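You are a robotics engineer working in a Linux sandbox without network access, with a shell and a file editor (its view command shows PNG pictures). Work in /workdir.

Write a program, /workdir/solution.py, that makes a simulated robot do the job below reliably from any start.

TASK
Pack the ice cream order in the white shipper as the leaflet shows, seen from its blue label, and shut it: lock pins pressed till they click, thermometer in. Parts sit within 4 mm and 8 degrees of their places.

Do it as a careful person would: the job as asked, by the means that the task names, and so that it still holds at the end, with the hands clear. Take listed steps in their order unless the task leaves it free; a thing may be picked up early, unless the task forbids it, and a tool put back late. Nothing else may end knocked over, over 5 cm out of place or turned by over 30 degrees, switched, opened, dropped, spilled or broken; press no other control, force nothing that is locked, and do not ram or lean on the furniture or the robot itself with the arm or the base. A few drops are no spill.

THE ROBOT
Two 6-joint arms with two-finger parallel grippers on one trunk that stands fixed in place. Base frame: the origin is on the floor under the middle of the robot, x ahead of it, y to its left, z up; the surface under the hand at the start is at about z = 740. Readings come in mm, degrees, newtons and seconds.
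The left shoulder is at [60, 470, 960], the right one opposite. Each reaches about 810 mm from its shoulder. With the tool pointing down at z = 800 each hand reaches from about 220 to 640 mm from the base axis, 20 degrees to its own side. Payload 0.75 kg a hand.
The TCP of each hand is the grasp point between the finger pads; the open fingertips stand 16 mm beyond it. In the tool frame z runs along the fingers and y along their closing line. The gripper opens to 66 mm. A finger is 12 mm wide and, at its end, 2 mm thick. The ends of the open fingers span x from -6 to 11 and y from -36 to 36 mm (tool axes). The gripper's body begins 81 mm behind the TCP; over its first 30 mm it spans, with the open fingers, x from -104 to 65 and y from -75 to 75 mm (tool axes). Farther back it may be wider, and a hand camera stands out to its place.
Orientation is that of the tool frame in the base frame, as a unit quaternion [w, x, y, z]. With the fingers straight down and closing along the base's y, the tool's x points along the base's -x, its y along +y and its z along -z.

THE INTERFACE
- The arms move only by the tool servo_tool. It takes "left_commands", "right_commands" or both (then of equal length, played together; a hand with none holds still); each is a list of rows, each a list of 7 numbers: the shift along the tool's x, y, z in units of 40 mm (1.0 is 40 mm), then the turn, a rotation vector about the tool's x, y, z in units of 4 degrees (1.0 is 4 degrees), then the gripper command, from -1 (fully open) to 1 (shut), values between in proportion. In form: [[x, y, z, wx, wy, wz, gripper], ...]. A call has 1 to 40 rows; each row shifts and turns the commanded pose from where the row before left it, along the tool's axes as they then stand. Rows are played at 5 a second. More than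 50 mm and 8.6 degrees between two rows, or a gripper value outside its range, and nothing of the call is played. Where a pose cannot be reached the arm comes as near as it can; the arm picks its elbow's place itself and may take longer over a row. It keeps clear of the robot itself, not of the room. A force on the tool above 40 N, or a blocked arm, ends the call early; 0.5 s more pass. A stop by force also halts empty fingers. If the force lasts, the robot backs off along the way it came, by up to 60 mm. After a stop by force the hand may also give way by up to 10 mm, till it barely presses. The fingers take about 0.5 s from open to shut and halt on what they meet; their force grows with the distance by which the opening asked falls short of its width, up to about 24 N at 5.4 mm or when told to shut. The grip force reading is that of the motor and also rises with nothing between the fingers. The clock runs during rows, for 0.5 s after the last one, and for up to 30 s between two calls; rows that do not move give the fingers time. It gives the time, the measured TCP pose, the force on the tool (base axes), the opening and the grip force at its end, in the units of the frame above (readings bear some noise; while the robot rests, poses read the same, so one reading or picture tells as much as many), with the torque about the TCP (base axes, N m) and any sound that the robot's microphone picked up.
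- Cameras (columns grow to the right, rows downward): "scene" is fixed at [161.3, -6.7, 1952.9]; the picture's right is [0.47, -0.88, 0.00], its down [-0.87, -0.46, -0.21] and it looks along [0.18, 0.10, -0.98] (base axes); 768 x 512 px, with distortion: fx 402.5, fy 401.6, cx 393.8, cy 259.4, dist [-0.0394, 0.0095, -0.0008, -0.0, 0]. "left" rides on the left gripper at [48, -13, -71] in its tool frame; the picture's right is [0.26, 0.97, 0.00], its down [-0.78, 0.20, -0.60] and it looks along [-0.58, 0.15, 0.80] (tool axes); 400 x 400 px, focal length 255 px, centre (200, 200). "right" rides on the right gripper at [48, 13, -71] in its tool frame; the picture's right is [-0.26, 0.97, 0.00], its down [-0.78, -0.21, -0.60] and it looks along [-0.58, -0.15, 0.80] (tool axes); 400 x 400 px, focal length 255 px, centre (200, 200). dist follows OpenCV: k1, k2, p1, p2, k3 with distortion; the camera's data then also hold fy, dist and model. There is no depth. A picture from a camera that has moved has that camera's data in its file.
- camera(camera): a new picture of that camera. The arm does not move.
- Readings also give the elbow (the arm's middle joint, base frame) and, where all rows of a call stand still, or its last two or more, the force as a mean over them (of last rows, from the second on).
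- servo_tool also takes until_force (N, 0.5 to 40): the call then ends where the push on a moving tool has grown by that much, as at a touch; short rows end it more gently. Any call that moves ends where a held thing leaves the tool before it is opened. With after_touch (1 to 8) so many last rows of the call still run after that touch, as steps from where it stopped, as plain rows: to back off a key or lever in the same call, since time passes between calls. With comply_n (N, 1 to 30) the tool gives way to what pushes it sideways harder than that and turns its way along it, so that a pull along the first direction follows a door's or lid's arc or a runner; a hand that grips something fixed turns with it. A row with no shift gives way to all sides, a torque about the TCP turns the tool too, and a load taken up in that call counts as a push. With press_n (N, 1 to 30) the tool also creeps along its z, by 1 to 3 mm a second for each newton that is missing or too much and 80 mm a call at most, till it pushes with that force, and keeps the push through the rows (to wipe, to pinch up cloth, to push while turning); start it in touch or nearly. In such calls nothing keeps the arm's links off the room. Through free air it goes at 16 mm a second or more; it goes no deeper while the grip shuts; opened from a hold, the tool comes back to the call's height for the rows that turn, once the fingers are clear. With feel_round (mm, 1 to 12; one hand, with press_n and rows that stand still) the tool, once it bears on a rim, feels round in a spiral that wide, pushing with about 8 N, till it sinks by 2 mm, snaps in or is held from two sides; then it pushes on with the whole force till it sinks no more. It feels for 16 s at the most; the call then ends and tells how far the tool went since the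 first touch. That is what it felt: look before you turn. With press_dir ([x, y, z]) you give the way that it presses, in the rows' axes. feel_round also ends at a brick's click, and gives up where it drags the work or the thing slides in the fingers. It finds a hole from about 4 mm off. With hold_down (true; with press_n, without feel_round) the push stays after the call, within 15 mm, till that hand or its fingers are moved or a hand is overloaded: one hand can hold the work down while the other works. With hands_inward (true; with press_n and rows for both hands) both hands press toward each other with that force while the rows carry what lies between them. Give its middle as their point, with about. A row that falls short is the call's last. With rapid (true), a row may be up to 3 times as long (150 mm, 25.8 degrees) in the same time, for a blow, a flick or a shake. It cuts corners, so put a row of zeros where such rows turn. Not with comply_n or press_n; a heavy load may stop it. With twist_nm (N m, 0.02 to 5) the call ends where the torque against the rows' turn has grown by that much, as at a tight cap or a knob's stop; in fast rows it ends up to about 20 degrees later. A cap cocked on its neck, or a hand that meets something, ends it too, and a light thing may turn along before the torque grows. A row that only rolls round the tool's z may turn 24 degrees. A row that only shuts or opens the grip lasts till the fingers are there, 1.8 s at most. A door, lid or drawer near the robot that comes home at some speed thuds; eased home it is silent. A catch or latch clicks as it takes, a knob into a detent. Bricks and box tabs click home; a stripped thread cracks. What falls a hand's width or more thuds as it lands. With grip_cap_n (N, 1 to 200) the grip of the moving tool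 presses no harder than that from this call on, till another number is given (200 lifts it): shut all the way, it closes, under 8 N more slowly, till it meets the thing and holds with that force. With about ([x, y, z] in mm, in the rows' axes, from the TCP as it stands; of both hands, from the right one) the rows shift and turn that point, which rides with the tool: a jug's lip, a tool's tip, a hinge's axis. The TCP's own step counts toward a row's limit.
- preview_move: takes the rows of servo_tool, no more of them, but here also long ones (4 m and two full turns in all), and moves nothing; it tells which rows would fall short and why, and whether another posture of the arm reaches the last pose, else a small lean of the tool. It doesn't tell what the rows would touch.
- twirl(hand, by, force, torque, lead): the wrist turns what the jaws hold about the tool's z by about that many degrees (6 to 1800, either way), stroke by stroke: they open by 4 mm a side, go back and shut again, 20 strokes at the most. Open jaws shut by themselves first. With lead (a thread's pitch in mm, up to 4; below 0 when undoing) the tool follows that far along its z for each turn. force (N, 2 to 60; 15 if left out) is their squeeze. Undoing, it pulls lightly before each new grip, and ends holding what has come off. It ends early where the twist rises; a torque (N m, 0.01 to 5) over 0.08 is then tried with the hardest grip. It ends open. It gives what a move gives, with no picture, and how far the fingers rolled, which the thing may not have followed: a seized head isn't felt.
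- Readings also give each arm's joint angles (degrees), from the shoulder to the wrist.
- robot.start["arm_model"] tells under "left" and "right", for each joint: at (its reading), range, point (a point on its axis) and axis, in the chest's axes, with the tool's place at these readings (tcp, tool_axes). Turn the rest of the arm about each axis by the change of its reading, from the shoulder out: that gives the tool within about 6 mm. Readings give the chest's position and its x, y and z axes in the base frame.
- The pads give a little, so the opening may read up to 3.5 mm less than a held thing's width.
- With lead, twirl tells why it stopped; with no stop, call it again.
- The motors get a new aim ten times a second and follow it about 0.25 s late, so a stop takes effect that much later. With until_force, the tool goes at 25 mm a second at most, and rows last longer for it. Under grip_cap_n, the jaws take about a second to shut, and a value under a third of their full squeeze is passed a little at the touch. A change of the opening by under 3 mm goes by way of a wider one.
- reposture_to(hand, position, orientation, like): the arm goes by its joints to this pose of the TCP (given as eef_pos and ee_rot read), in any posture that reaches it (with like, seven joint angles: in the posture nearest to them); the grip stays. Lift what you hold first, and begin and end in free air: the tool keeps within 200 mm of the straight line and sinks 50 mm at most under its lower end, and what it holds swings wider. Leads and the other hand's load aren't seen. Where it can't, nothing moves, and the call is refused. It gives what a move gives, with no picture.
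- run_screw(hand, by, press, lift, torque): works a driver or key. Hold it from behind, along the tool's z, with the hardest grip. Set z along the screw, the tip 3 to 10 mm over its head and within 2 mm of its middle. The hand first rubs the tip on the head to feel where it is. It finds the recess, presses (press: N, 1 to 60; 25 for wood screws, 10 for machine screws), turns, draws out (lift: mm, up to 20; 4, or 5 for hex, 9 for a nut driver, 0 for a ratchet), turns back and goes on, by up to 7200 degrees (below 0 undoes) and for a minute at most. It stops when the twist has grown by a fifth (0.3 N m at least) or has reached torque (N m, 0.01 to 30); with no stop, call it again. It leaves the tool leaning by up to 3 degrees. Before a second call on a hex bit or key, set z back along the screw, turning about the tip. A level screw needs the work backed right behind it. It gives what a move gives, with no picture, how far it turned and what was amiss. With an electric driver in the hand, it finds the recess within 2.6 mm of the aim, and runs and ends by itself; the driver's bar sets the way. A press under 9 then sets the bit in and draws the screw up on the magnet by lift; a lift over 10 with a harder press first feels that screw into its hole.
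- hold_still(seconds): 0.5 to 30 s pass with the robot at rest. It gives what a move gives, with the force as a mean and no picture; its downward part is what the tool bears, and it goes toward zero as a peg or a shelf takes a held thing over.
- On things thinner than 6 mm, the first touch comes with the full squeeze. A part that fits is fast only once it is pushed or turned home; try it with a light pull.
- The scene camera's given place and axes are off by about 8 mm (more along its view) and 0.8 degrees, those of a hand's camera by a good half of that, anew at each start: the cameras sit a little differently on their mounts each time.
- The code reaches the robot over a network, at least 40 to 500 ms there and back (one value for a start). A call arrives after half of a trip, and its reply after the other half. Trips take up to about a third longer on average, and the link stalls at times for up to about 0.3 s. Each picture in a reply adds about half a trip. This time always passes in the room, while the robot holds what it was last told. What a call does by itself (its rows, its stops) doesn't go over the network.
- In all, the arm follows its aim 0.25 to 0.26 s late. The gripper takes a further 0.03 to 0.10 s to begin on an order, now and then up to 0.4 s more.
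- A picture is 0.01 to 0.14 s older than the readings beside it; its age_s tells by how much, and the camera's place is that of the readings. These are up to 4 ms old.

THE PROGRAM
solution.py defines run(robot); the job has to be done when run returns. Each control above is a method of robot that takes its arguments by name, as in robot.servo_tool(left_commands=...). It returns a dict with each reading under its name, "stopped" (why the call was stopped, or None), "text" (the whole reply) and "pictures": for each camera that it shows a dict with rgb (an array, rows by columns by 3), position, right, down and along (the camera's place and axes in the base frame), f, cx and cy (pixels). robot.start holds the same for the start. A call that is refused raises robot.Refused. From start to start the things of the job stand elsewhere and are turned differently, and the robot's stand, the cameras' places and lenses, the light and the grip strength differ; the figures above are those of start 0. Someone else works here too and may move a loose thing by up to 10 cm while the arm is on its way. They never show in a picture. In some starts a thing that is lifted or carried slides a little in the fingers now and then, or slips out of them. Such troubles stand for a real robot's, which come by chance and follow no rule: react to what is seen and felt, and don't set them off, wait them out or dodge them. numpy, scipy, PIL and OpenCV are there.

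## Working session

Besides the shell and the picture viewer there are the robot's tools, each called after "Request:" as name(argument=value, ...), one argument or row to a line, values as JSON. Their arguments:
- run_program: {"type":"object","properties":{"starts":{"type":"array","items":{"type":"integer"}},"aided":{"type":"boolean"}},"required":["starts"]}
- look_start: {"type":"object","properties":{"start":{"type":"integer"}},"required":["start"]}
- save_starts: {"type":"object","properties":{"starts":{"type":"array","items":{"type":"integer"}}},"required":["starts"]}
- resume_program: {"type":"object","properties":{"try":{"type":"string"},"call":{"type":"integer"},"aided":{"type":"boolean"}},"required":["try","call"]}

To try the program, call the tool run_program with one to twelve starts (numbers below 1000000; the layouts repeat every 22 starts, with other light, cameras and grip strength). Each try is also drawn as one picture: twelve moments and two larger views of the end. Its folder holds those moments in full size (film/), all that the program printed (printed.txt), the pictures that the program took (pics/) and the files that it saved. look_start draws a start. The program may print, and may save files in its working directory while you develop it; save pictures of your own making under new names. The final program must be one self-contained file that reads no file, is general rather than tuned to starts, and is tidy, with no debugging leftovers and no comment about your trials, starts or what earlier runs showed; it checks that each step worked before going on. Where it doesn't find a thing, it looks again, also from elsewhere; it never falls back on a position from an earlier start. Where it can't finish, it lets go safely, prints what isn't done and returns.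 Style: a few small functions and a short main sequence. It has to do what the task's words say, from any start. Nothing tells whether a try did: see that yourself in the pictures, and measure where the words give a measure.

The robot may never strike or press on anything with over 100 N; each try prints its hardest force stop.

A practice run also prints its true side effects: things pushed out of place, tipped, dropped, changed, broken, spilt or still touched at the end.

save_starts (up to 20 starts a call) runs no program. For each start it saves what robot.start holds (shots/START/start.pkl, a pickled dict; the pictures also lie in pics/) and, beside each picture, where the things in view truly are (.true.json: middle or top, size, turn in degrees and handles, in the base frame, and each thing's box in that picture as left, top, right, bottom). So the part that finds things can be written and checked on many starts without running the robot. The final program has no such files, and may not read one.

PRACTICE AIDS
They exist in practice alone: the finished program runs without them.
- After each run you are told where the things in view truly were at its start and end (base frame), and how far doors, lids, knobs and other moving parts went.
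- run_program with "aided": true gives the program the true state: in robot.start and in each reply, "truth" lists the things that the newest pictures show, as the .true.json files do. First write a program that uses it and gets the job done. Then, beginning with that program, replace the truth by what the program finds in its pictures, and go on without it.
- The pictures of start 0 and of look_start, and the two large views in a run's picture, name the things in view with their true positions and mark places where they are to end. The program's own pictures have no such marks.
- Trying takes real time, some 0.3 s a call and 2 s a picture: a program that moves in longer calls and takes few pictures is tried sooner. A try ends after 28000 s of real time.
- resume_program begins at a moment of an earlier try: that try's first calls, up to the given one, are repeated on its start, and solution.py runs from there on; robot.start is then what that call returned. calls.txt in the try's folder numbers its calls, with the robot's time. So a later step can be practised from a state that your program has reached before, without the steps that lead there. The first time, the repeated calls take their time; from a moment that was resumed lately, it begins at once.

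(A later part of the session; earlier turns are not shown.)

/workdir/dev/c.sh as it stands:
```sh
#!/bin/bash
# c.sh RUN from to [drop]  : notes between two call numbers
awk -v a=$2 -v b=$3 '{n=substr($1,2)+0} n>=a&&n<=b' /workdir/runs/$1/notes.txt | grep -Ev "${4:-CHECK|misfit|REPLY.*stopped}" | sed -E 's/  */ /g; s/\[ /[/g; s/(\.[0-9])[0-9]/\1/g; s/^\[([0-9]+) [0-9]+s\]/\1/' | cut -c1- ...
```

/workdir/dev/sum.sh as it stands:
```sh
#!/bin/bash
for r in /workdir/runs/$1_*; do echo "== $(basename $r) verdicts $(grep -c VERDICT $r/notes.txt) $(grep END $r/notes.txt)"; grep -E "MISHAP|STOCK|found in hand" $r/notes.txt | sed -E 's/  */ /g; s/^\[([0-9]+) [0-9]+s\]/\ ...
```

Request:
run_program(
  starts=[141,142,143,144,145,146,147,148,149],
)

```text
start 141: the program ran to its end; ended at 2955 s after 1385 calls; force stops 0; side effects: fo lid is still touched; picture: runs/041_start141/film.png
truly, at the start (base frame, mm): insulated shipper middle [570.0, 188.0, 788.0], turned -88.0 degrees; shipper lid middle [477.0, 564.0, 768.0], turned -2.0 degrees; slim ice brick middle [549.0, -90.0, 789.0], turned 0.0 degrees; slim ice brick middle [549.0, -140.0, 789.0], turned 0.0 degrees; slim ice brick middle [549.0, -190.0, 789.0], turned 0.0 degrees; slim ice brick middle [549.0, -240.0, 789.0], turned 0.0 degrees; strawberry ice cream cup middle [341.0, -165.0, 774.0], turned -90.0 degrees; strawberry ice cream cup middle [419.0, -240.0, 774.0], turned -115.0 degrees; chocolate ice cream cup middle [305.0, -351.0, 766.0], turned 77.0 degrees; chocolate ice cream cup middle [419.0, -90.0, 774.0], turned -90.0 degrees; pistachio ice cream cup middle [341.0, -90.0, 774.0], turned -40.0 degrees; pistachio ice cream cup middle [419.0, -165.0, 774.0],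 turned -65.0 degrees; long card divider middle [356.0, 190.0, 768.0], turned -90.0 degrees; short card divider middle [314.0, 268.0, 768.0], turned -90.0 degrees; short card divider middle [314.0, 112.0, 768.0], turned -90.0 degrees; dial thermometer middle [359.0, 322.0, 778.0], turned -90.0 degrees
truly, at the end (base frame, mm): insulated shipper middle [508.0, 163.0, 788.0], turned -103.0 degrees; shipper lid middle [336.0, 451.0, 960.0], turned 1.0 degrees; slim ice brick middle [479.0, 44.0, 799.0], turned 167.0 degrees; slim ice brick middle [533.0, 281.0, 799.0], turned 167.0 degrees; slim ice brick middle [593.0, 141.0, 799.0], turned 77.0 degrees; slim ice brick middle [423.0, 181.0, 799.0], turned 77.0 degrees; strawberry ice cream cup middle [492.0, 234.0, 784.0], turned -103.0 degrees; strawberry ice cream cup middle [556.0, 218.0, 784.0], turned -11.0 degrees; chocolate ice cream cup middle [476.0, 170.0, 784.0], turned 20.0 degrees; chocolate ice cream cup middle [540.0, 154.0, 784.0], turned -8.0 degrees; pistachio ice cream cup middle [526.0, 89.0, 784.0], turned -29.0 degrees; pistachio ice cream cup middle [461.0, 105.0, 784.0], turned 40.0 degrees; long card divider middle [508.0, 162.0, 778.0], turned -103.0 degrees; short card divider middle [516.0, 195.0, 778.0], turned 167.0 degrees; short card divider middle [501.0, 130.0, 778.0], turned -13.0 degrees; dial thermometer middle [356.0, 317.0, 778.0], turned -94.0 degrees
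Mishap: the left arm did not get there (stopped in row 13 (left hand): the held thing left the tool; the commanded pose is now the measured one).
Mishap: the lid has swung in the fingers.
Mishap: the lid does not go in.
Mishap: the lid has swung in the fingers.
Mishap: the lid does not go in.
Mishap: the lid has swung in the fingers.
Mishap: the lid has swung in the fingers.
Mishap: the lid has swung in the fingers.
Not done: lid, lock pin, lock pin, thermometer.

start 142: the program ran to its end; ended at 1883 s after 1058 calls; force stops 0; side effects: none; picture: runs/041_start142/film.png
truly, at the start (base frame, mm): insulated shipper middle [547.0, 162.0, 788.0], turned -89.0 degrees; shipper lid middle [460.0, 495.0, 768.0], turned -1.0 degrees; slim ice brick middle [567.0, -86.0, 789.0], turned 0.0 degrees; slim ice brick middle [567.0, -136.0, 789.0], turned 0.0 degrees; slim ice brick middle [567.0, -186.0, 789.0], turned 0.0 degrees; slim ice brick middle [567.0, -236.0, 789.0], turned 0.0 degrees; strawberry ice cream cup middle [501.0, -348.0, 766.0], turned 137.0 degrees; strawberry ice cream cup middle [437.0, -236.0, 774.0], turned -115.0 degrees; chocolate ice cream cup middle [327.0, -360.0, 766.0], turned -38.0 degrees; chocolate ice cream cup middle [437.0, -86.0, 774.0], turned -90.0 degrees; pistachio ice cream cup middle [359.0, -85.0, 774.0], turned -40.0 degrees; pistachio ice cream cup middle [437.0, -161.0, 774.0], turned -65.0 degrees; long card divider middle [356.0, 190.0, 768.0], turned -90.0 degrees; short card divider middle [314.0, 268.0, 768.0], turned -90.0 degrees; short card divider middle [314.0, 112.0, 768.0], turned -90.0 degrees; dial thermometer middle [359.0, 322.0, 778.0], turned -90.0 degrees
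truly, at the end (base frame, mm): insulated shipper middle [522.0, 170.0, 788.0], turned -89.0 degrees; shipper lid middle [522.0, 170.0, 853.0], turned -89.0 degrees; dial thermometer middle [523.0, 170.0, 865.0], turned -130.0 degrees; lock pin middle [520.0, 339.0, 833.0], turned 60.0 degrees; teal t-shirt middle [462.0, -569.0, 784.0], its own corners (two of the hem, then the upper outer ends) [[473.0, -638.0, 741.0], [469.0, -428.0, 749.0], [523.0, -515.0, 741.0], [512.0, -554.0, 741.0]], the middle of its top edge [534.0, -499.0, 741.0], 14% lying open; narrow tray middle [337.0, 167.0, 767.0], turned -92.0 degrees; frozen goods tray middle [484.0, -161.0, 751.0], turned -90.0 degrees
Mishap: the right arm did not get there (stopped in row 34 (right hand): the held thing left the tool; the commanded pose is now the measured one).
The order is packed and shut.

start 143: the program ran to its end; ended at 2026 s after 1093 calls; force stops 0; side effects: none; picture: runs/041_start143/film.png
truly, at the start (base frame, mm): insulated shipper middle [600.0, 204.0, 788.0], turned -90.0 degrees; shipper lid middle [539.0, 587.0, 768.0], turned 8.0 degrees; slim ice brick middle [599.0, -40.0, 789.0], turned 0.0 degrees; slim ice brick middle [599.0, -90.0, 789.0], turned 0.0 degrees; slim ice brick middle [599.0, -140.0, 789.0], turned 0.0 degrees; slim ice brick middle [599.0, -190.0, 789.0], turned 0.0 degrees; strawberry ice cream cup middle [391.0, -115.0, 774.0], turned -90.0 degrees; strawberry ice cream cup middle [613.0, -301.0, 766.0], turned -53.0 degrees; chocolate ice cream cup middle [351.0, -306.0, 766.0], turned 154.0 degrees; chocolate ice cream cup middle [469.0, -40.0, 774.0], turned -90.0 degrees; pistachio ice cream cup middle [391.0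, -40.0, 774.0], turned -40.0 degrees; pistachio ice cream cup middle [523.0, -322.0, 766.0], turned -171.0 degrees; long card divider middle [406.0, 240.0, 768.0], turned -90.0 degrees; short card divider middle [364.0, 318.0, 768.0], turned -90.0 degrees; short card divider middle [364.0, 162.0, 768.0], turned -90.0 degrees; dial thermometer middle [423.0, 392.0, 760.0], turned -161.0 degrees
truly, at the end (base frame, mm): insulated shipper middle [570.0, 279.0, 788.0], turned -84.0 degrees; shipper lid middle [570.0, 279.0, 853.0], turned -84.0 degrees; dial thermometer middle [569.0, 279.0, 865.0], turned 132.0 degrees; lock pin middle [589.0, 111.0, 833.0], turned 108.0 degrees; lock pin middle [550.0, 447.0, 833.0], turned -110.0 degrees; teal t-shirt middle [511.0, -519.0, 784.0], its own corners (two of the hem, then the upper outer ends) [[523.0, -588.0, 741.0], [519.0, -378.0, 749.0], [572.0, -465.0, 741.0], [562.0, -504.0, 741.0]], the middle of its top edge [584.0, -449.0, 741.0], 14% lying open; narrow tray middle [385.0, 217.0, 767.0], turned -89.0 degrees
Mishap: the left arm did not get there (stopped in row 20 (left hand): the held thing left the tool; the commanded pose is now the measured one).
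The order is packed and shut.

start 144: the program ran to its end; ended at 1724 s after 896 calls; force stops 0; side effects: none; picture: runs/041_start144/film.png
truly, at the start (base frame, mm): insulated shipper middle [590.0, 318.0, 788.0], turned -93.0 degrees; shipper lid middle [522.0, 734.0, 768.0], turned -4.0 degrees; slim ice brick middle [599.0, 60.0, 789.0], turned 0.0 degrees; slim ice brick middle [599.0, 10.0, 789.0], turned 0.0 degrees; slim ice brick middle [599.0, -40.0, 789.0], turned 0.0 degrees; slim ice brick middle [599.0, -90.0, 789.0], turned 0.0 degrees; strawberry ice cream cup middle [391.0, -15.0, 774.0], turned -90.0 degrees; strawberry ice cream cup middle [469.0, -90.0, 774.0], turned -115.0 degrees; chocolate ice cream cup middle [391.0, -90.0, 774.0], turned -65.0 degrees; chocolate ice cream cup middle [564.0, -222.0, 766.0], turned -59.0 degrees; pistachio ice cream cup middle [391.0, 60.0, 774.0], turned -40.0 degrees; pistachio ice cream cup middle [469.0, -15.0, 774.0], turned -65.0 degrees; long card divider middle [406.0, 340.0, 768.0], turned -90.0 degrees; short card divider middle [364.0, 418.0, 768.0], turned -90.0 degrees; short card divider middle [364.0, 262.0, 768.0], turned -90.0 degrees; dial thermometer middle [497.0, 587.0, 769.0], turned -122.0 degrees
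truly, at the end (base frame, mm): insulated shipper middle [567.0, 400.0, 788.0], turned -83.0 degrees; shipper lid middle [567.0, 401.0, 853.0], turned -83.0 degrees; dial thermometer middle [568.0, 402.0, 865.0], turned -171.0 degrees; lock pin middle [586.0, 232.0, 834.0], turned 180.0 degrees; lock pin middle [548.0, 568.0, 834.0], turned -120.0 degrees; teal t-shirt middle [511.0, -419.0, 784.0], its own corners (two of the hem, then the upper outer ends) [[523.0, -488.0, 741.0], [519.0, -278.0, 749.0], [573.0, -365.0, 741.0], [562.0, -404.0, 741.0]], the middle of its top edge [584.0, -349.0, 741.0], 14% lying open; narrow tray middle [384.0, 320.0, 767.0], turned -90.0 degrees
The order is packed and shut.

start 145: the program ran to its end; ended at 2077 s after 945 calls; force stops 0; side effects: none; picture: runs/041_start145/film.png
truly, at the start (base frame, mm): insulated shipper middle [535.0, 262.0, 788.0], turned -93.0 degrees; shipper lid middle [477.0, 649.0, 768.0], turned 7.0 degrees; slim ice brick middle [549.0, 10.0, 789.0], turned 0.0 degrees; slim ice brick middle [549.0, -40.0, 789.0], turned 0.0 degrees; slim ice brick middle [549.0, -90.0, 789.0], turned 0.0 degrees; slim ice brick middle [549.0, -140.0, 789.0], turned 0.0 degrees; strawberry ice cream cup middle [277.0, -203.0, 766.0], turned 94.0 degrees; strawberry ice cream cup middle [596.0, -259.0, 766.0], turned 38.0 degrees; chocolate ice cream cup middle [455.0, -214.0, 766.0], turned 16.0 degrees; chocolate ice cream cup middle [419.0, 10.0, 774.0], turned -90.0 degrees; pistachio ice cream cup middle [341.0, 10.0, 774.0], turned -40.0 degrees; pistachio ice cream cup middle [424.0, -103.0, 774.0], turned -62.0 degrees; long card divider middle [356.0, 290.0, 768.0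], turned -90.0 degrees; short card divider middle [314.0, 368.0, 768.0], turned -90.0 degrees; short card divider middle [314.0, 212.0, 768.0], turned -90.0 degrees; dial thermometer middle [359.0, 422.0, 778.0], turned -90.0 degrees
truly, at the end (base frame, mm): insulated shipper middle [535.0, 262.0, 788.0], turned -93.0 degrees; shipper lid middle [535.0, 263.0, 853.0], turned -93.0 degrees; dial thermometer middle [536.0, 262.0, 865.0], turned -168.0 degrees; lock pin middle [525.0, 94.0, 833.0], turned 113.0 degrees; lock pin middle [545.0, 431.0, 833.0], turned -70.0 degrees; teal t-shirt middle [461.0, -469.0, 784.0], its own corners (two of the hem, then the upper outer ends) [[473.0, -538.0, 741.0], [469.0, -328.0, 749.0], [523.0, -415.0, 741.0], [512.0, -454.0, 741.0]], the middle of its top edge [534.0, -399.0, 741.0], 14% lying open; narrow tray middle [332.0, 270.0, 767.0], turned -89.0 degrees
Mishap: the first pictures do not agree.
The order is packed and shut.

start 146: the program ran to its end; ended at 2040 s after 1031 calls; force stops 0; side effects: none; picture: runs/041_start146/film.png
truly, at the start (base frame, mm): insulated shipper middle [610.0, 225.0, 788.0], turned -93.0 degrees; shipper lid middle [475.0, 631.0, 768.0], turned 89.0 degrees; slim ice brick middle [597.0, -31.0, 789.0], turned 1.0 degrees; slim ice brick middle [598.0, -81.0, 789.0], turned 1.0 degrees; slim ice brick middle [599.0, -131.0, 789.0], turned 1.0 degrees; slim ice brick middle [600.0, -181.0, 789.0], turned 1.0 degrees; strawberry ice cream cup middle [317.0, -155.0, 766.0], turned -18.0 degrees; strawberry ice cream cup middle [469.0, -338.0, 766.0], turned -130.0 degrees; chocolate ice cream cup middle [361.0, -301.0, 766.0], turned -90.0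 degrees; chocolate ice cream cup middle [684.0, -318.0, 766.0], turned -157.0 degrees; pistachio ice cream cup middle [389.0, -35.0, 774.0], turned -39.0 degrees; pistachio ice cream cup middle [469.0, -109.0, 774.0], turned -64.0 degrees; long card divider middle [406.0, 240.0, 768.0], turned -90.0 degrees; short card divider middle [364.0, 318.0, 768.0], turned -90.0 degrees; short card divider middle [364.0, 162.0, 768.0], turned -90.0 degrees; dial thermometer middle [331.0, 343.0, 759.0], turned -98.0 degrees
truly, at the end (base frame, mm): insulated shipper middle [568.0, 287.0, 788.0], turned -83.0 degrees; shipper lid middle [569.0, 287.0, 853.0], turned -83.0 degrees; dial thermometer middle [569.0, 288.0, 865.0], turned -6.0 degrees; lock pin middle [549.0, 455.0, 834.0], turned -54.0 degrees; lock pin middle [588.0, 119.0, 833.0], turned 152.0 degrees; teal t-shirt middle [511.0, -519.0, 784.0], its own corners (two of the hem, then the upper outer ends) [[523.0, -588.0, 741.0], [519.0, -378.0, 749.0], [573.0, -465.0, 741.0], [562.0, -504.0, 741.0]], the middle of its top edge [584.0, -449.0, 741.0], 14% lying open; narrow tray middle [382.0, 220.0, 767.0], turned -90.0 degrees
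The order is packed and shut.

start 147: the program ran to its end; ended at 2078 s after 990 calls; force stops 0; side effects: none; picture: runs/041_start147/film.png
truly, at the start (base frame, mm): insulated shipper middle [697.0, 211.0, 788.0], turned 2.0 degrees; shipper lid middle [529.0, 620.0, 768.0], turned -3.0 degrees; slim ice brick middle [599.0, -40.0, 789.0], turned 0.0 degrees; slim ice brick middle [599.0, -90.0, 789.0], turned 0.0 degrees; slim ice brick middle [599.0, -140.0, 789.0], turned 0.0 degrees; slim ice brick middle [599.0, -190.0, 789.0], turned 0.0 degrees; strawberry ice cream cup middle [391.0, -115.0, 774.0], turned -90.0 degrees; strawberry ice cream cup middle [424.0, -307.0, 766.0], turned 120.0 degrees; chocolate ice cream cup middle [588.0, -269.0, 766.0], turned 139.0 degrees; chocolate ice cream cup middle [469.0, -40.0, 774.0], turned -90.0 degrees; pistachio ice cream cup middle [391.0, -40.0, 774.0], turned -40.0 degrees; pistachio ice cream cup middle [469.0, -115.0, 774.0], turned -65.0 degrees; long card divider middle [406.0, 240.0, 768.0], turned -90.0 degrees; short card divider middle [364.0, 318.0, 768.0], turned -90.0 degrees; short card divider middle [364.0, 162.0, 768.0], turned -90.0 degrees; dial thermometer middle [409.0, 413.0, 759.0], turned -168.0 degrees
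truly, at the end (base frame, mm): insulated shipper middle [575.0, 309.0, 788.0], turned -79.0 degrees; shipper lid middle [575.0, 309.0, 853.0], turned -79.0 degrees; dial thermometer middle [577.0, 309.0, 865.0], turned 99.0 degrees; lock pin middle [543.0, 475.0, 834.0], turned -133.0 degrees; lock pin middle [608.0, 144.0, 834.0], turned 33.0 degrees; teal t-shirt middle [511.0, -519.0, 784.0], its own corners (two of the hem, then the upper outer ends) [[523.0, -588.0, 741.0], [519.0, -378.0, 749.0], [573.0, -465.0, 741.0], [562.0, -504.0, 741.0]], the middle of its top edge [584.0, -449.0, 741.0], 14% lying open; narrow tray middle [383.0, 220.0, 767.0], turned -90.0 degrees; frozen goods tray middle [516.0, -115.0, 751.0], turned -90.0 degrees
The order is packed and shut.

start 148: the program ran to its end; ended at 2459 s after 1104 calls; force stops 0; side effects: none; picture: runs/041_start148/film.png
truly, at the start (base frame, mm): insulated shipper middle [531.0, 62.0, 788.0], turned -94.0 degrees; shipper lid middle [498.0, 476.0, 768.0], turned -83.0 degrees; slim ice brick middle [549.0, -190.0, 789.0], turned 0.0 degrees; slim ice brick middle [549.0, -240.0, 789.0], turned 0.0 degrees; slim ice brick middle [549.0, -290.0, 789.0], turned 0.0 degrees; slim ice brick middle [549.0, -340.0, 789.0], turned 0.0 degrees; strawberry ice cream cup middle [341.0, -265.0, 774.0], turned -90.0 degrees; strawberry ice cream cup middle [428.0, -452.0, 766.0], turned 123.0 degrees; chocolate ice cream cup middle [521.0, -427.0, 766.0], turned -70.0 degrees; chocolate ice cream cup middle [419.0, -190.0, 774.0], turned -90.0 degrees; pistachio ice cream cup middle [341.0, -190.0, 774.0], turned -40.0 degrees; pistachio ice cream cup middle [323.0, -462.0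, 766.0], turned -97.0 degrees; long card divider middle [356.0, 90.0, 768.0], turned -90.0 degrees; short card divider middle [314.0, 168.0, 768.0], turned -90.0 degrees; short card divider middle [314.0, 12.0, 768.0], turned -90.0 degrees; dial thermometer middle [259.0, 119.0, 769.0], turned -170.0 degrees
truly, at the end (base frame, mm): insulated shipper middle [521.0, 96.0, 788.0], turned -83.0 degrees; shipper lid middle [521.0, 95.0, 853.0], turned -83.0 degrees; dial thermometer middle [520.0, 96.0, 865.0], turned -4.0 degrees; lock pin middle [541.0, -72.0, 834.0], turned -150.0 degrees; lock pin middle [501.0, 263.0, 833.0], turned -73.0 degrees; teal t-shirt middle [462.0, -669.0, 784.0], its own corners (two of the hem, then the upper outer ends) [[473.0, -738.0, 741.0], [469.0, -528.0, 749.0], [523.0, -615.0, 741.0], [512.0, -654.0, 741.0]], the middle of its top edge [534.0, -599.0, 741.0], 14% lying open; frozen goods tray middle [466.0, -265.0, 751.0], turned -90.0 degrees; narrow tray middle [333.0, 68.0, 767.0], turned -91.0 degrees
Mishap: the left arm did not get there (stopped in row 7 (left hand): the arm was blocked; the commanded pose is now the measured one).
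The order is packed and shut.

start 149: the program ran to its end; ended at 2066 s after 910 calls; force stops 0; side effects: none; picture: runs/041_start149/film.png
truly, at the start (base frame, mm): insulated shipper middle [531.0, 264.0, 788.0], turned -87.0 degrees; shipper lid middle [474.0, 662.0, 768.0], turned -90.0 degrees; slim ice brick middle [549.0, 10.0, 789.0], turned 0.0 degrees; slim ice brick middle [549.0, -40.0, 789.0], turned 0.0 degrees; slim ice brick middle [549.0, -90.0, 789.0], turned 0.0 degrees; slim ice brick middle [549.0, -140.0, 789.0], turned 0.0 degrees; strawberry ice cream cup middle [341.0, -65.0, 774.0], turned -90.0 degrees; strawberry ice cream cup middle [419.0, -140.0, 774.0], turned -115.0 degrees; chocolate ice cream cup middle [320.0, -263.0, 766.0], turned -136.0 degrees; chocolate ice cream cup middle [419.0, 10.0, 774.0], turned -90.0 degrees; pistachio ice cream cup middle [341.0, 10.0, 774.0], turned -40.0 degrees; pistachio ice cream cup middle [548.0, -277.0, 766.0], turned 72.0 degrees; long card divider middle [356.0, 290.0, 768.0], turned -90.0 degrees; short card divider middle [314.0, 368.0, 768.0], turned -90.0 degrees; short card divider middle [314.0, 212.0, 768.0], turned -90.0 degrees; dial thermometer middle [299.0, 508.0, 769.0], turned -172.0 degrees
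truly, at the end (base frame, mm): insulated shipper middle [531.0, 264.0, 788.0], turned -88.0 degrees; shipper lid middle [531.0, 264.0, 853.0], turned 92.0 degrees; dial thermometer middle [531.0, 264.0, 865.0], turned -55.0 degrees; lock pin middle [538.0, 96.0, 833.0], turned 164.0 degrees; teal t-shirt middle [461.0, -469.0, 784.0], its own corners (two of the hem, then the upper outer ends) [[473.0, -538.0, 741.0], [469.0, -328.0, 749.0], [522.0, -415.0, 741.0], [512.0, -454.0, 741.0]], the middle of its top edge [534.0, -399.0, 741.0], 14% lying open; narrow tray middle [335.0, 270.0, 767.0], turned -90.0 degrees
Mishap: the left arm did not get there (stopped in row 7 (left hand): the held thing left the tool; the commanded pose is now the measured one).
Mishap: the right arm did not get there (stopped in row 9 (right hand): the held thing left the tool; the commanded pose is now the measured one).
Mishap: the right arm did not get there (stopped in row 30 (right hand): the held thing left the tool; the commanded pose is now the measured one).
The order is packed and shut.
```

```bash
cd /workdir; dev/sum.sh 041 | cut -c1-200 | head -70
```

```text
== 041_start141 verdicts 13 [1385 2955s] END real 2548 cpu 252
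771 MISHAP the left arm  13 (left hand): the held thing left the tool
776 STOCK lid False 0
878 MISHAP the lid has swung in the fingers
976 MISHAP the lid does not go in
1052 MISHAP the lid has swung in the fingers
1156 MISHAP the lid does not go in
1232 MISHAP the lid has swung in the fingers
1309 MISHAP the lid has swung in the fingers
1383 MISHAP the lid has swung in the fingers
== 041_start142 verdicts 17 [1058 1883s] END real 1400 cpu 157
613 MISHAP the right arm  34 (right hand): the held thing left the tool
618 STOCK ice brick False 0
== 041_start143 verdicts 17 [1093 2026s] END real 1462 cpu 193
1022 MISHAP the left arm  20 (left hand): the held thing left the tool
1027 STOCK thermometer False 0
== 041_start144 verdicts 17 [896 1724s] END real 1283 cpu 168
== 041_start145 verdicts 17 [945 2077s] END real 1452 cpu 204
33 MISHAP the first pictures do not agree
98 STOCK lock pin False 2
274 STOCK lock pin True 4
322 STOCK lock pin True 3
414 STOCK lock pin True 2
701 STOCK lock pin True 2
== 041_start146 verdicts 17 [1031 2040s] END real 1466 cpu 162
== 041_start147 verdicts 17 [990 2078s] END real 1555 cpu 251
60 STOCK strawberry cup True 2
== 041_start148 verdicts 17 [1104 2459s] END real 1730 cpu 221
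188 STOCK chocolate cup True 2
717 STOCK lock pin True 2
755 MISHAP the left arm  7 (left hand): the arm was blocked
== 041_start149 verdicts 17 [910 2065s] END real 1426 cpu 171
99 STOCK short divider True 4
261 MISHAP the left arm  7 (left hand): the held thing left the tool
266 STOCK strawberry cup False 0
375 MISHAP the right arm  9 (right hand): the held thing left the tool
380 STOCK chocolate cup False 0
556 MISHAP the right arm  30 (right hand): the held thing left the tool
561 STOCK ice brick False 0
```

```bash
cd /workdir; dev/c.sh 041_start141 755 880 "lower" 75 | cut -c1-140
```

```text
755 look R sh0:79 li1:97 icbr7:96 icbr10:97 dira2:80 icbr9:93 picu15:93 picu16:92 chcu14:92 icbr8:96 chcu13:83 stcu11:93 th19:93 stcu12:77 l
756 look L dira2:97 brtr3:81 sh0:90 picu15:95 picu16:98 chcu13:85 shdi6:94 icbr7:89 icbr10:99 chcu14:96 lodi4:96 icbr9:81 lopi17:94
756 CHECKPOINT ice brick
756 misfit ice brick 1.9 2.7
756 misfit ice brick 1.9 2.7
756 VERDICT ice brick
757 look S dira2:85 li1:79 brtr3:75 sh0:92 icbr7:81 icbr9:87 th19:73 lopi18:82 icbr8:68
759 look L sh0:92 brtr3:85 dira2:97 icbr8:97 lodi4:70 icbr9:96 icbr10:98 icbr7:93 shdi5:96 stcu12:85 stcu11:87 chcu13:87 th19:59 chcu14:85 p
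761 look L sh0:91 brtr3:93 icbr7:79 lodi4:57 shdi5:97 shdi6:84 stcu12:82 icbr10:99 picu15:97 stcu11:86 chcu14:91 icbr8:99 icbr9:100 picu16:8
761 review long divider 1.1 1.5 [0.7, 0.5]
761 misfit long divider 1.1 1.5
761 review short divider 1.2 0.2 [0.9, 0.9]
761 misfit short divider 1.2 0.2
761 review short divider 1.4 0.0 [1.0, 0.8]
761 misfit short divider 1.4 0.0
761 review ice brick 1.5 1.1 [0.9, 0.7]
761 misfit ice brick 1.5 1.1
761 review ice brick 3.3 2.3 [0.9, 0.9]
761 misfit ice brick 3.3 2.3
761 review ice brick 1.2 1.1 [0.9, 1.0]
761 misfit ice brick 1.2 1.1
761 review ice brick 1.8 2.0 [0.9, 0.9]
761 misfit ice brick 1.8 2.0
761 review strawberry cup 1.2 0.6 [0.8, 0.8]
761 misfit strawberry cup 1.2 0.6
761 review strawberry cup 2.3 0.5 [0.8, 0.8]
761 misfit strawberry cup 2.3 0.5
761 review chocolate cup 1.1 0.6 [0.8, 0.9]
761 misfit chocolate cup 1.1 0.6
761 review chocolate cup 0.8 0.2 [0.8, 0.9]
761 misfit chocolate cup 0.8 0.2
761 review pistachio cup 2.2 0.5 [0.8, 0.9]
761 misfit pistachio cup 2.2 0.5
761 review pistachio cup 1.0 0.5 [0.8, 0.8]
761 misfit pistachio cup 1.0 0.5
761 CHECKPOINT lid
761 misfit lid 326.9 82.1
761 plan lid left 0.2 start 0.0 1
763 look L li1:98
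765 look L li1:97
766 at grasp [-0.2 -0.6 0.2 0.0 0.0 0.1] [-12. 31. 99. 0. 50. -15.]
768 gripped 43.9
769 stop seat 0.2 0
770 REPLY servo_tool {'stopped in row 13 (left hand)': 'the held thing left the tool; the commanded pose is now the measured one'}
771 MISHAP the left arm did not get there (stopped in row 13 (left hand): the held thing left the tool; the commanded pose is now the measur
771 CHECKPOINT mishap
776 look S sh0:91 dira2:80 brtr3:67 lodi4:61 icbr9:88 icbr8:88 icbr10:87 icbr7:85 shdi5:80 stcu11:68 chcu14:68 shdi6:85 stcu12:86 picu15:92 
776 STOCK lid False 0
778 look L li1:39! sh0:93 icbr8:93 stcu11:86 icbr9:85 lodi4:65 stcu12:96
780 look L sh0:69 icbr8:54! stcu11:94
782 look L sh0:94 icbr8:89 stcu11:100
782 candidates lid (0.8, array([475., 554., 769.]), 0) [778, 780, 782]
784 look L li1:95 sh0:96
786 look L li1:96 dira2:87 sh0:76 icbr8:60 th19:72 icbr9:97 chcu14:91 picu16:82 icbr7:62 lodi4:68 chcu13:85 brtr3:56
788 look L sh0:90 dira2:85 brtr3:83 icbr8:97 icbr9:96 lodi4:95 icbr10:97 shdi5:97 li1:99 stcu12:88 shdi6:99 chcu14:77 chcu13:83 picu15:80 pi
790 look L sh0:93 brtr3:86 dira2:96 icbr7:98 icbr9:98 shdi6:95 lodi4:100 picu15:92 picu16:83 icbr10:97 chcu14:90 chcu13:100
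790 review long divider 1.1 0.5 [0.9, 1.0]
790 misfit long divider 1.1 0.5
790 review short divider 1.1 0.3 [0.9, None]
790 misfit short divider 1.1 0.3
790 review short divider 1.3 0.0 [0.9, 0.9]
790 misfit short divider 1.3 0.0
790 review ice brick 1.7 0.9 [1.0, 0.9]
790 misfit ice brick 1.7 0.9
790 review ice brick 3.0 3.2 [0.9, None]
790 misfit ice brick 3.0 3.2
790 review ice brick 1.5 1.4 [0.9, 0.9]
790 misfit ice brick 1.5 1.4
790 review ice brick 2.4 2.9 [0.9, 0.9]
790 misfit ice brick 2.4 2.9
790 review strawberry cup 1.1 0.7 [1.0, None]
790 misfit strawberry cup 1.1 0.7
790 review strawberry cup 1.9 0.2 [0.8, None]
790 misfit strawberry cup 1.9 0.2
790 review chocolate cup 0.7 0.6 [0.8, 1.0]
```

```bash
cd /workdir && dev/c.sh 041_start141 760 880 "review|misfit" 110 | cut -c1-220 | head -120
```

```text
761 look L sh0:91 brtr3:93 icbr7:79 lodi4:57 shdi5:97 shdi6:84 stcu12:82 icbr10:99 picu15:97 stcu11:86 chcu14:91 icbr8:99 icbr9:100 picu16:88 chcu13:94 li1:100
761 CHECKPOINT lid
761 plan lid left 0.2 start 0.0 1
763 look L li1:98
765 look L li1:97
766 at grasp [-0.2 -0.6 0.2 0.0 0.0 0.1] [-12. 31. 99. 0. 50. -15.]
768 gripped 43.9
769 stop seat 0.2 0
770 REPLY servo_tool {'stopped in row 13 (left hand)': 'the held thing left the tool; the commanded pose is now the measured one'}
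771 MISHAP the left arm did not get there (stopped in row 13 (left hand): the held thing left the tool; the commanded pose is now the measured one)
771 CHECKPOINT mishap
776 look S sh0:91 dira2:80 brtr3:67 lodi4:61 icbr9:88 icbr8:88 icbr10:87 icbr7:85 shdi5:80 stcu11:68 chcu14:68 shdi6:85 stcu12:86 picu15:92 chcu13:81 picu16:75 th19:85 lo
776 STOCK lid False 0
778 look L li1:39! sh0:93 icbr8:93 stcu11:86 icbr9:85 lodi4:65 stcu12:96
780 look L sh0:69 icbr8:54! stcu11:94
782 look L sh0:94 icbr8:89 stcu11:100
782 candidates lid (0.8, array([475., 554., 769.]), 0) [778, 780, 782]
784 look L li1:95 sh0:96
786 look L li1:96 dira2:87 sh0:76 icbr8:60 th19:72 icbr9:97 chcu14:91 picu16:82 icbr7:62 lodi4:68 chcu13:85 brtr3:56
788 look L sh0:90 dira2:85 brtr3:83 icbr8:97 icbr9:96 lodi4:95 icbr10:97 shdi5:97 li1:99 stcu12:88 shdi6:99 chcu14:77 chcu13:83 picu15:80 picu16:89 icbr7:100 stcu11:100 l
790 look L sh0:93 brtr3:86 dira2:96 icbr7:98 icbr9:98 shdi6:95 lodi4:100 picu15:92 picu16:83 icbr10:97 chcu14:90 chcu13:100
790 CHECKPOINT lid
790 plan lid left 2.0 start 0.8 1
792 look L li1:97
794 look L li1:97
795 at grasp [-0.5 -0.3 0.8 0.1 0.0 -0.0] [-13. 25. 110. 5. 35. -20.]
797 gripped 43.9
798 stop seat 1.1 0
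800 look R sh0:51! dira2:34! th19:76 li1:77
801 look L li1:56
801 reconsidered lid [0.7, 0.5] [-10.8 -0.0 -0.2 -0.1 -1.4 0.8]
802 look L li1:94
804 look R sh0:55 dira2:47! th19:77 li1:99
805 look L brtr3:69 li1:93
809 over [0.3 -0.0 1.0 -0.2 -0.1 0.0] in hand [-8.5 0.4 3.5 0.0 -1.3 -1.3] [22. 30. 77. 8. 69. -66.]
810 lower [-0.1 0.3 18.4 -0.1 0.0 0.0] [0. 0. 0.]
811 lower [-0.2 -0.7 16.4 -0.2 0.3 0.1 ] [0.1 0.0 -0.7]
812 lower [-0.8 -1.7 16.3 -0.4 0.4 0.1] [-0.2 0.1 -2.6]
813 wiggled [1.0 -0.2 16.1 -0.0 -0.0 -0.2]
814 lower [-0.8 -2.1 16.1 -0.4 0.4 0.0] [-0. -0. -0.]
815 lower [-1.0 -2.9 15.8 -0.7 0.5 0.2] [-1.0 0.3 -2.9]
816 wiggled [0.0 -0.8 15.7 -0.0 0.0 -0.2]
817 lower [-0.5 -2.1 15.9 -0.4 0.4 -0.1] [-0. 0. -0.]
818 lower [-0.6 -2.6 15.6 -0.7 0.7 0.0] [-1.1 0.1 -3. ]
819 wiggled [0.9 -0.4 15.1 0.0 -0.1 0.0]
820 lower [-1.2 -2.0 15.2 -0.3 0.3 0.0] [-0. -0. -0.]
821 lower [-1.0 -2.2 14.9 -0.6 0.5 0.0] [-1.0 0.5 -3. ]
822 wiggled [1.2 0.6 14.0 0.0 -0.1 -0.3]
823 lower [-0.5 -1.7 13.6 -0.5 0.3 -0.3 ] [-0. -0. -0.]
824 lower [-0.8 -2.2 13.2 -0.7 0.5 -0.3] [-0.9 0.1 -2.8 ]
826 look R sh0:43! dira2:66 th19:66 li1:97
827 look L li1:94
828 look L li1:95
830 look R sh0:49! dira2:66 th19:66 li1:99
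831 look L brtr3:70 li1:90
832 look L brtr3:67 li1:92
835 over [0.2 0.1 -0.1 0.1 0.1 -0.0] in hand [-7.5 0.1 1.4 -0.3 -7.9 -0.0] [25. 33. 72. 2. 74. -61.]
836 lower [-0.2 0.2 18.1 -0.1 0.1 -0.0] [0. 0. 0.]
837 lower [-1. -1.1 16.3 -0.3 0.4 -0.0] [0.1 0.1 -1.1]
838 lower [-0.7 -1.6 15.9 -0.4 0.5 -0.0] [-0.5 0.5 -3. ]
839 wiggled [0.7 -0.3 16.5 -0.1 0.0 -0.0]
840 lower [0.4 -1.0 16.2 -0.4 0.2 -0.0] [-0. 0. -0.]
841 lower [-0.6 -2.3 16.3 -0.6 0.4 0.0] [-0.5 -0.2 -2.8]
842 wiggled [0.8 0.5 15.9 -0.0 -0.1 -0.0]
843 lower [0.0 -1.0 15.8 -0.3 0.2 -0.0] [-0. -0. -0.]
844 lower [-0.4 -2.0 15.6 -0.6 0.5 -0.0] [-0.5 -0.0 -2.9]
845 wiggled [1.0 0.1 15.4 -0.0 -0.0 0.1 ]
846 lower [0.0 -1.3 15.5 -0.4 0.3 0.1] [-0. -0. -0.]
847 lower [-0.6 -1.7 15.5 -0.5 0.4 0.0] [-0.6 -0.0 -3. ]
848 wiggled [0.8 0.5 14.9 0.1 -0.2 0.0]
849 lower [-0.0 -0.6 14.7 -0.1 0.0 -0.0] [-0. -0. -0.]
850 lower [-1.1 -2.2 14.7 -0.5 0.4 -0.0] [-0.3 -0. -2.9]
852 look R sh0:36! dira2:66 th19:55! li1:97
853 look L li1:90
854 look L li1:95
856 look R sh0:42! dira2:68 th19:49! li1:99
857 look L brtr3:58 li1:94
858 look L brtr3:62 li1:94
859 over [0.2 0.2 0.3 0.1 0.0 0.0] in hand [-6.3 0.1 -0.8 0.1 -11.7 0.1] [26. 34. 70. -1. 77. -58.]
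860 lower [-0. -0.6 18.9 -0.2 0.1 -0.1] [0. 0. 0.]
861 lower [-0.7 -0.8 17.2 -0.3 0.3 -0.3 ] [-0.3 -0.0 -1.2]
862 lower [-0.5 -1.7 16.8 -0.5 0.4 -0.1] [-0.7 0.3 -3. ]
863 wiggled [0.3 -0.8 16.9 -0.1 0.0 0.0]
864 lower [-0.9 -1.2 16.9 -0.2 0.3 -0.1] [-0. 0. -0.]
865 lower [-0.8 -1.9 16.6 -0.5 0.5 -0.0] [-0.6 0.4 -3. ]
866 wiggled [0.1 -0.3 16.2 -0.1 -0.0 0.2]
867 lower [-0.2 -1.3 16.1 -0.4 0.2 0.1] [-0. 0. -0.]
868 lower [-0.9 -1.9 16.0 -0.6 0.4 -0.0] [-0.6 0.0 -2.9]
869 wiggled [1.4 -0.3 15.6 -0.0 -0.1 -0.0]
870 lower [0.2 -1.6 15.7 -0.3 0.1 -0.2] [-0. -0. -0.]
871 lower [-0.2 -1.9 15.6 -0.6 0.3 -0.1] [-0.7 -0.2 -3. ]
872 wiggled [-0.2 0.4 15.1 0.0 0.1 0.1]
873 lower [-0.5 -0.8 14.8 -0.2 0.2 -0.0] [-0. -0. -0.]
874 lower [-1.0 -2.1 14.7 -0.5 0.3 -0.0] [-0.4 0.2 -2.8]
876 look R sh0:41! dira2:70 th19:51! li1:97
877 look L li1:91
878 look L li1:94
878 MISHAP the lid has swung in the fingers
878 CHECKPOINT mishap
879 look S dira2:47! brtr3:78 sh0:52! li1:89
879 CHECKPOINT lid
879 stop seat 1.0 0
```

```bash
cd /workdir && cat src/k_skills.py | head -520
```

```text
# ---------------------------------------------------------------- picking up and putting down

ENDWISE = at(np.array([-16, 0, 16]))


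def stand_off(world, arm, pose):
    """A pose back from a grasp, where the wide open fingers are clear of everything."""
    back = pose @ at(z=-30)
    return raised(arm, back, max(35, 15 - world.terrain().gap(carry(back, finger_points(OPEN)), 12)))


def lose(thing, why):
    """Marks a thing, or what it is seated in, as lost."""
    while thing.home:
        thing = thing.parent
    thing.put(thing.pose)
    thing.found = False
    raise Trouble(f"the {thing.name} {why}")


def reconsider(world, thing, views, guesses, doubt):
    """Tries other poses for a thing that the views show only in part, and takes one that suits them clearly better."""
    belief, before, screens = world.belief, thing.pose, world.parts(thing)

    def rated(bonus):
        shares = [fit(view, thing, screens, 2) or 0 for view in views]
        return sum(np.square(shares)) + bonus, belief.mean, belief.cov, thing.base

    if any(view.shows(thing, PLAIN) is False for view in views):
        states = [rated(0.15)]
        for guess, order in itertools.product(guesses, itertools.permutations(views)):
            belief.mean, belief.cov = map(np.copy, states[0][1:3])
            thing.put(guess, thing.parent)
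            doubt()
            if max(fit(view, thing, screens, MATCH) or 0 for view in order) > 0.65:
                states.append(rated(-norm(to_step(inv(before) @ thing.pose)) / 400))
        _, belief.mean, belief.cov, thing.base = max(states, key=lambda state: state[0])
        note("reconsidered", thing.name, [view.shares.get(thing) and round(float(view.shares[thing]), 2) for view in views], to_step(inv(before) @ thing.pose))  #D


def confirm(world, arm, thing):
    """A view of a thing, which has to be where it is believed to be."""
    view = world.look(arm)
    if view.shows(thing) is False:
        thing.loosen(8, 3, thing.kind.tips)
        view = world.look(arm)
        if not view.shows(thing):
            lose(thing, "has moved")
    return view


def verify(world, thing, views):
    """Looks closely at a thing in the open shipper that the views show only dimly."""
    if {view.shows(thing, PLAIN) for view in views} - {None} == {False}:
        note("verify", thing.name)  #D
        home, thing.home = thing.home, None
        examine(world, thing, thing.pose)
        if not thing.found:
            lose(thing, "does not sit right")
        thing.home = home
        thing.put(thing.pose, world.shipper)
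        thing.loosen(1, 1, 1)


def check_hold(arm):
    """Makes sure that the fingers still hold the thing."""
    if not -3.9 < arm.width - arm.grasp.width < 3 or arm.width < 0.6:
        thing, arm.held = arm.held, None
        lose(thing, "is not in the hand")


def allow_slip(arm, amount):
    arm.held.doubt(amount * np.array([2, 0.2, 2, 0.5, 4, 0.3]), arm.pose @ PADS)


def approach(world, arm, thing, grasp):
    """Brings the open hand close above a grasp, and looks at the thing twice on the way."""
    arm.opening, arm.work = OPEN, thing
    travel(world, arm, stand_off(world, arm, thing.pose @ grasp.pose))
    thing.loosen(2, 1)
    view = confirm(world, arm, thing)
    reconsider(world, thing, [view], thing.pose @ ENDWISE, lambda: thing.loosen(7, 3, thing.kind.tips))
    arm.opening = min(grasp.width + grasp.slack, OPEN)
    arm.slide(raised(arm, thing.pose @ grasp.pose, 28))
    thing.loosen(1, 0.5)
    confirm(world, arm, thing)


def seize(world, arm, thing, grasp):
    """Shuts the fingers on a thing, keeping their tips off the surface beneath it."""
    approach(world, arm, thing, grasp)
    pose, floor = thing.pose @ grasp.pose, min(world.terrain(thing).height(thing.middle), TABLE + 8)
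    sunk = floor + 2 - carry(pose, finger_points(arm.opening))[:, Z].min()
    arm.settle(raised(arm, pose, np.clip(sunk, 0, 4)), 1.2, 8)
    note("at grasp", to_step(inv(thing.pose @ grasp.pose) @ arm.pose), arm.joints.round())  #D
    arm.grip(min(grasp.width + 8, arm.opening))
    arm.grip(0)
    note("gripped", arm.width)  #D


def withdraw(world, arm):
    """Opens a little and draws the hand clear."""
    arm.grip(arm.width + 9)
    arm.held = None
    arm.slide(raised(arm, arm.pose, 26), 6)
    arm.slide(stand_off(world, arm, arm.pose), 20)
    arm.grip(OPEN)


def take(world, arm, thing, grasp):
    """Lifts a thing, which the fingers centre between them and which rides with the hand from then on."""
    seize(world, arm, thing, grasp)
    pads = grasp.pose @ PADS
    slip = to_step(inv(thing.pose @ pads) @ arm.pose @ PADS) * [1, 0, 1, 0, 1, 0]
    thing.put(arm.pose @ PADS @ inv(pads @ to_pose(slip)), arm)
    thing.doubt([1, 0.3, 1, 0.8, 1, 0.5], arm.pose @ PADS)
    arm.held, arm.grasp, thing.clicked = thing, grasp, False
    check_hold(arm)
    arm.slide(raised(arm, arm.pose, 18), 5)
    check_hold(arm)


def witness(world, arm):
    """Has the other arm look at what this one holds, from the side and slantwise to the fingers' closing line."""
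    def dislike(sights, _=None):
        return 14 * abs(sights[..., Z] + 0.6) + 4 * abs(abs(unit(sights[..., :2]) @ arm.pose[:2, Y]) - 0.65)

    other, point = arm.other, (arm.held.middle + arm.held.pose[:3, 3]) / 2
    sight, distance = point - other.camera.pose[:3, 3], max(290, 2.1 * arm.held.shape.radius)
    aside = norm(unit(sight) - other.pose[:3, :3] @ unit(FOCUS - other.camera.local[:3, 3]))
    if aside < 0.2 and abs(norm(sight) - distance) < 110 and dislike(unit(sight)) < 2.5:
        return world.look(other)
    return inspect(world, point, distance, dislike)


def measure(world, arm, place, again=False):
    """Looks how the held thing stands to a place; with both hands' cameras where it has to fit into something."""
    check_hold(arm)
    allow_slip(arm, 0.4 if again else 1)
    views = []
    if place.host:
        place.host.loosen(2, 1)
        views.append(world.look(arm.other) if again else witness(world, arm))
    views.append(world.look(arm))
    swings = arm.pose @ PADS @ about(Y, range(-60, 61, 20)) @ inv(PADS) @ arm.held.local
    reconsider(world, arm.held, views, [*swings, *arm.held.pose @ ENDWISE], lambda: allow_slip(arm, 2.5))
    if place.host and not any(view.shows(place.host) for view in views):
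        confirm(world, arm, place.host)


def wiggle(arm, pose, size):
    """Bears down lightly with the held thing while circling and twisting it about a pose."""
    beat = np.arange(1, 29) * np.pi / 3.5
    swell = size * np.sin(beat / 8)
    poses = pose @ at(swell * np.cos(beat), swell * np.sin(beat)) @ about(Z, 0.4 * swell * np.sin(0.6 * beat))
    arm.follow([solve_joints(arm.side, holding(arm, pose)) for pose in poses], False, 1.7 * size)


def lower(arm, goal, slack=0.0):
    """Lets the held thing down to a pose in steps, and works it in where it catches sooner than the slack allows."""
    thing, lead = arm.held, np.zeros(3)
    sizes = [1.2, 1.8] if thing.kind in PEGS else [2, 3, 4, 5]
    for _ in range(40):
        height = (thing.pose - goal)[Z, 3]
        aim = at(z=height - 6 if height > 8 else 0) @ goal
        arm.slide(holding(arm, at(*lead) @ aim), 3.5, learn=False)
        left = (thing.pose - goal)[Z, 3]
        note("lower", to_step(inv(goal) @ thing.pose), lead)  #D
        caught = lead[Z] < -2 and left > height - 1.2
        if left < 2 or caught and left < slack:
            return True
        if caught and not sizes:
            break
        if caught:
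            wiggle(arm, at(z=left) @ goal, sizes.pop(0))
            note("wiggled", to_step(inv(goal) @ thing.pose))  #D
        lead = np.clip(lead - (thing.pose - aim)[:3, 3] / 2, [-1.5, -1.5, -3], 1.5) * (not caught)
    return False


def set_in(world, arm, place, spin):
    """Takes the held thing along the way into a place; tells whether it got there."""
    thing = arm.held
    stations = [place.pose @ station @ spin for station in place.entry] or [at(z=place.depth + 5) @ place.pose @ spin]
    arm.settle(holding(arm, stations[0]), 1.0 if place.host else 3.0)
    note("over", to_step(inv(stations[0]) @ thing.pose), "in hand", to_step(thing.local @ arm.grasp.pose), arm.joints.round())  #D
    if not all(lower(arm, station) for station in stations[1:]):
        return False
    if thing.kind in (LONG, SHORT) and place.entry:
        measure(world, arm, place, again=True)
        note("entered", to_step(inv(place.pose @ spin) @ thing.pose))  #D
        if abs(thing.pose[Z, X]) > 0.028:
            return False
    return lower(arm, at(z=place.drop) @ place.pose @ spin, 9)


def release(world, arm, place, pose):
    """Lets go of the held thing and looks whether it has come to rest at about this pose."""
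    thing = arm.held
    check_hold(arm)
    thing.put(pose, place.host)
    thing.loosen(2.5, 3, 2.5)
    withdraw(world, arm)
    views = []
    if place.host:
        place.host.loosen(1.5, 0.7)
        views.append(world.look(arm.other))
    views.append(confirm(world, arm, thing))
    if place.entry:
        verify(world, thing, views)


def put(world, arm, place, spin):
    """Carries the held thing to a place, lines it up by sight and sets it in."""
    def over(height):
        return holding(arm, at(z=place.depth + height) @ place.pose @ spin)

    def line_up(again):
        measure(world, arm, place, again)
        if abs(to_step(arm.held.local @ inv(hold))[4]) > 12:
            raise Trouble(f"the {arm.held.name} has swung in the fingers")

    hold = arm.held.local
    travel(world, arm, over(22))
    for _ in range(4):
        line_up(False)
        if place.host:
            arm.slide(over(12))
            line_up(True)
        if set_in(world, arm, place, spin):
            return release(world, arm, place, place.pose @ spin)
        arm.slide(over(22), 6)
    raise Trouble(f"the {arm.held.name} does not go in")


def bring(world, thing, goals):
    """Gets a thing to one of the places, in several moves if need be, and tells to which."""
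    for _ in range(6):
        checkpoint(world, thing.name)  #D
        if thing.parent in world.arms:
            arm, stops = thing.parent, detours(world, thing, goals, [thing.parent])
            put(world, arm, *cheapest_stop(world, arm, stops | last_resorts(world, arm)))
        near = min(goals, key=lambda goal: goal.misfit(thing.pose))
        if near.misfit(thing.pose)[0] < 12 and not near.holds(thing):
            thing.loosen(2, 2, 2)
            inspect(world, thing.middle, 150 + thing.shape.radius, aslant)
        if near.holds(thing):
            return near
        arm, grasp, stops = plan(world, thing, goals)
        take(world, arm, thing, grasp)
        put(world, arm, *cheapest_stop(world, arm, stops))
    raise Trouble(f"the {thing.name} does not stay in its place")


def set_aside(world, thing, arms):
    terrain = Terrain(world.parts(thing) + world.reserved)
    places = [place for place in free_places(world, thing, arms) if handy(world, thing.kind, place.pose, terrain)]
    if not places:
        raise Trouble(f"there is no room to set the {thing.name} down")
    bring(world, thing, places)


def bear_down(arm, pin, end):
    """Pushes the fingertips toward a pose, firmly at least, and harder till the pin clicks or they slip off it."""
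    arm.slide(end, 2, learn=False)
    for push in (4, 7, 10, 13, 16, 19, 22):
        miss = (arm.pose - end)[:3, 3]
        if (push <= 10 or not pin.clicked) and norm(miss[:2]) < 8 and miss[Z] > -4:
            arm.follow([solve_joints(arm.side, end)], False, push)
            note("pressed", push, (arm.pose - end)[:3, 3])  #D
    arm.slide(raised(arm, end, 18), 6, learn=False)


def press_home(world, pin, seat):
    """Presses a pin that stands in its hole home with the shut fingers; one that will not click is taken out."""
    for _ in range(3):
        costs = {arm: options(arm, PIN, PRESSES, pin.pose, 28, world.terrain(pin), SLACK)[1] for arm in world.arms}
        arm = min(costs, key=lambda arm: costs[arm].min())
        touch = cheapest_grasp(pin, costs[arm], PRESSES)
        approach(world, arm, pin, touch)
        arm.grip(1)
        arm.settle(raised(arm, pin.pose @ touch.pose, 5), 1.2, 8)
        home = at(z=(seat.pose - pin.pose)[Z, 3]) @ pin.pose
        bear_down(arm, pin, raised(arm, home @ touch.pose, -1))
        pin.put(home if pin.clicked else pin.pose, seat.host)
        pin.loosen(1, 1, 3)
        withdraw(world, arm)
        confirm(world, arm, pin)
        if pin.clicked:
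            return
    set_aside(world, pin, [arm])
    raise Trouble("the lock pin does not click")
```

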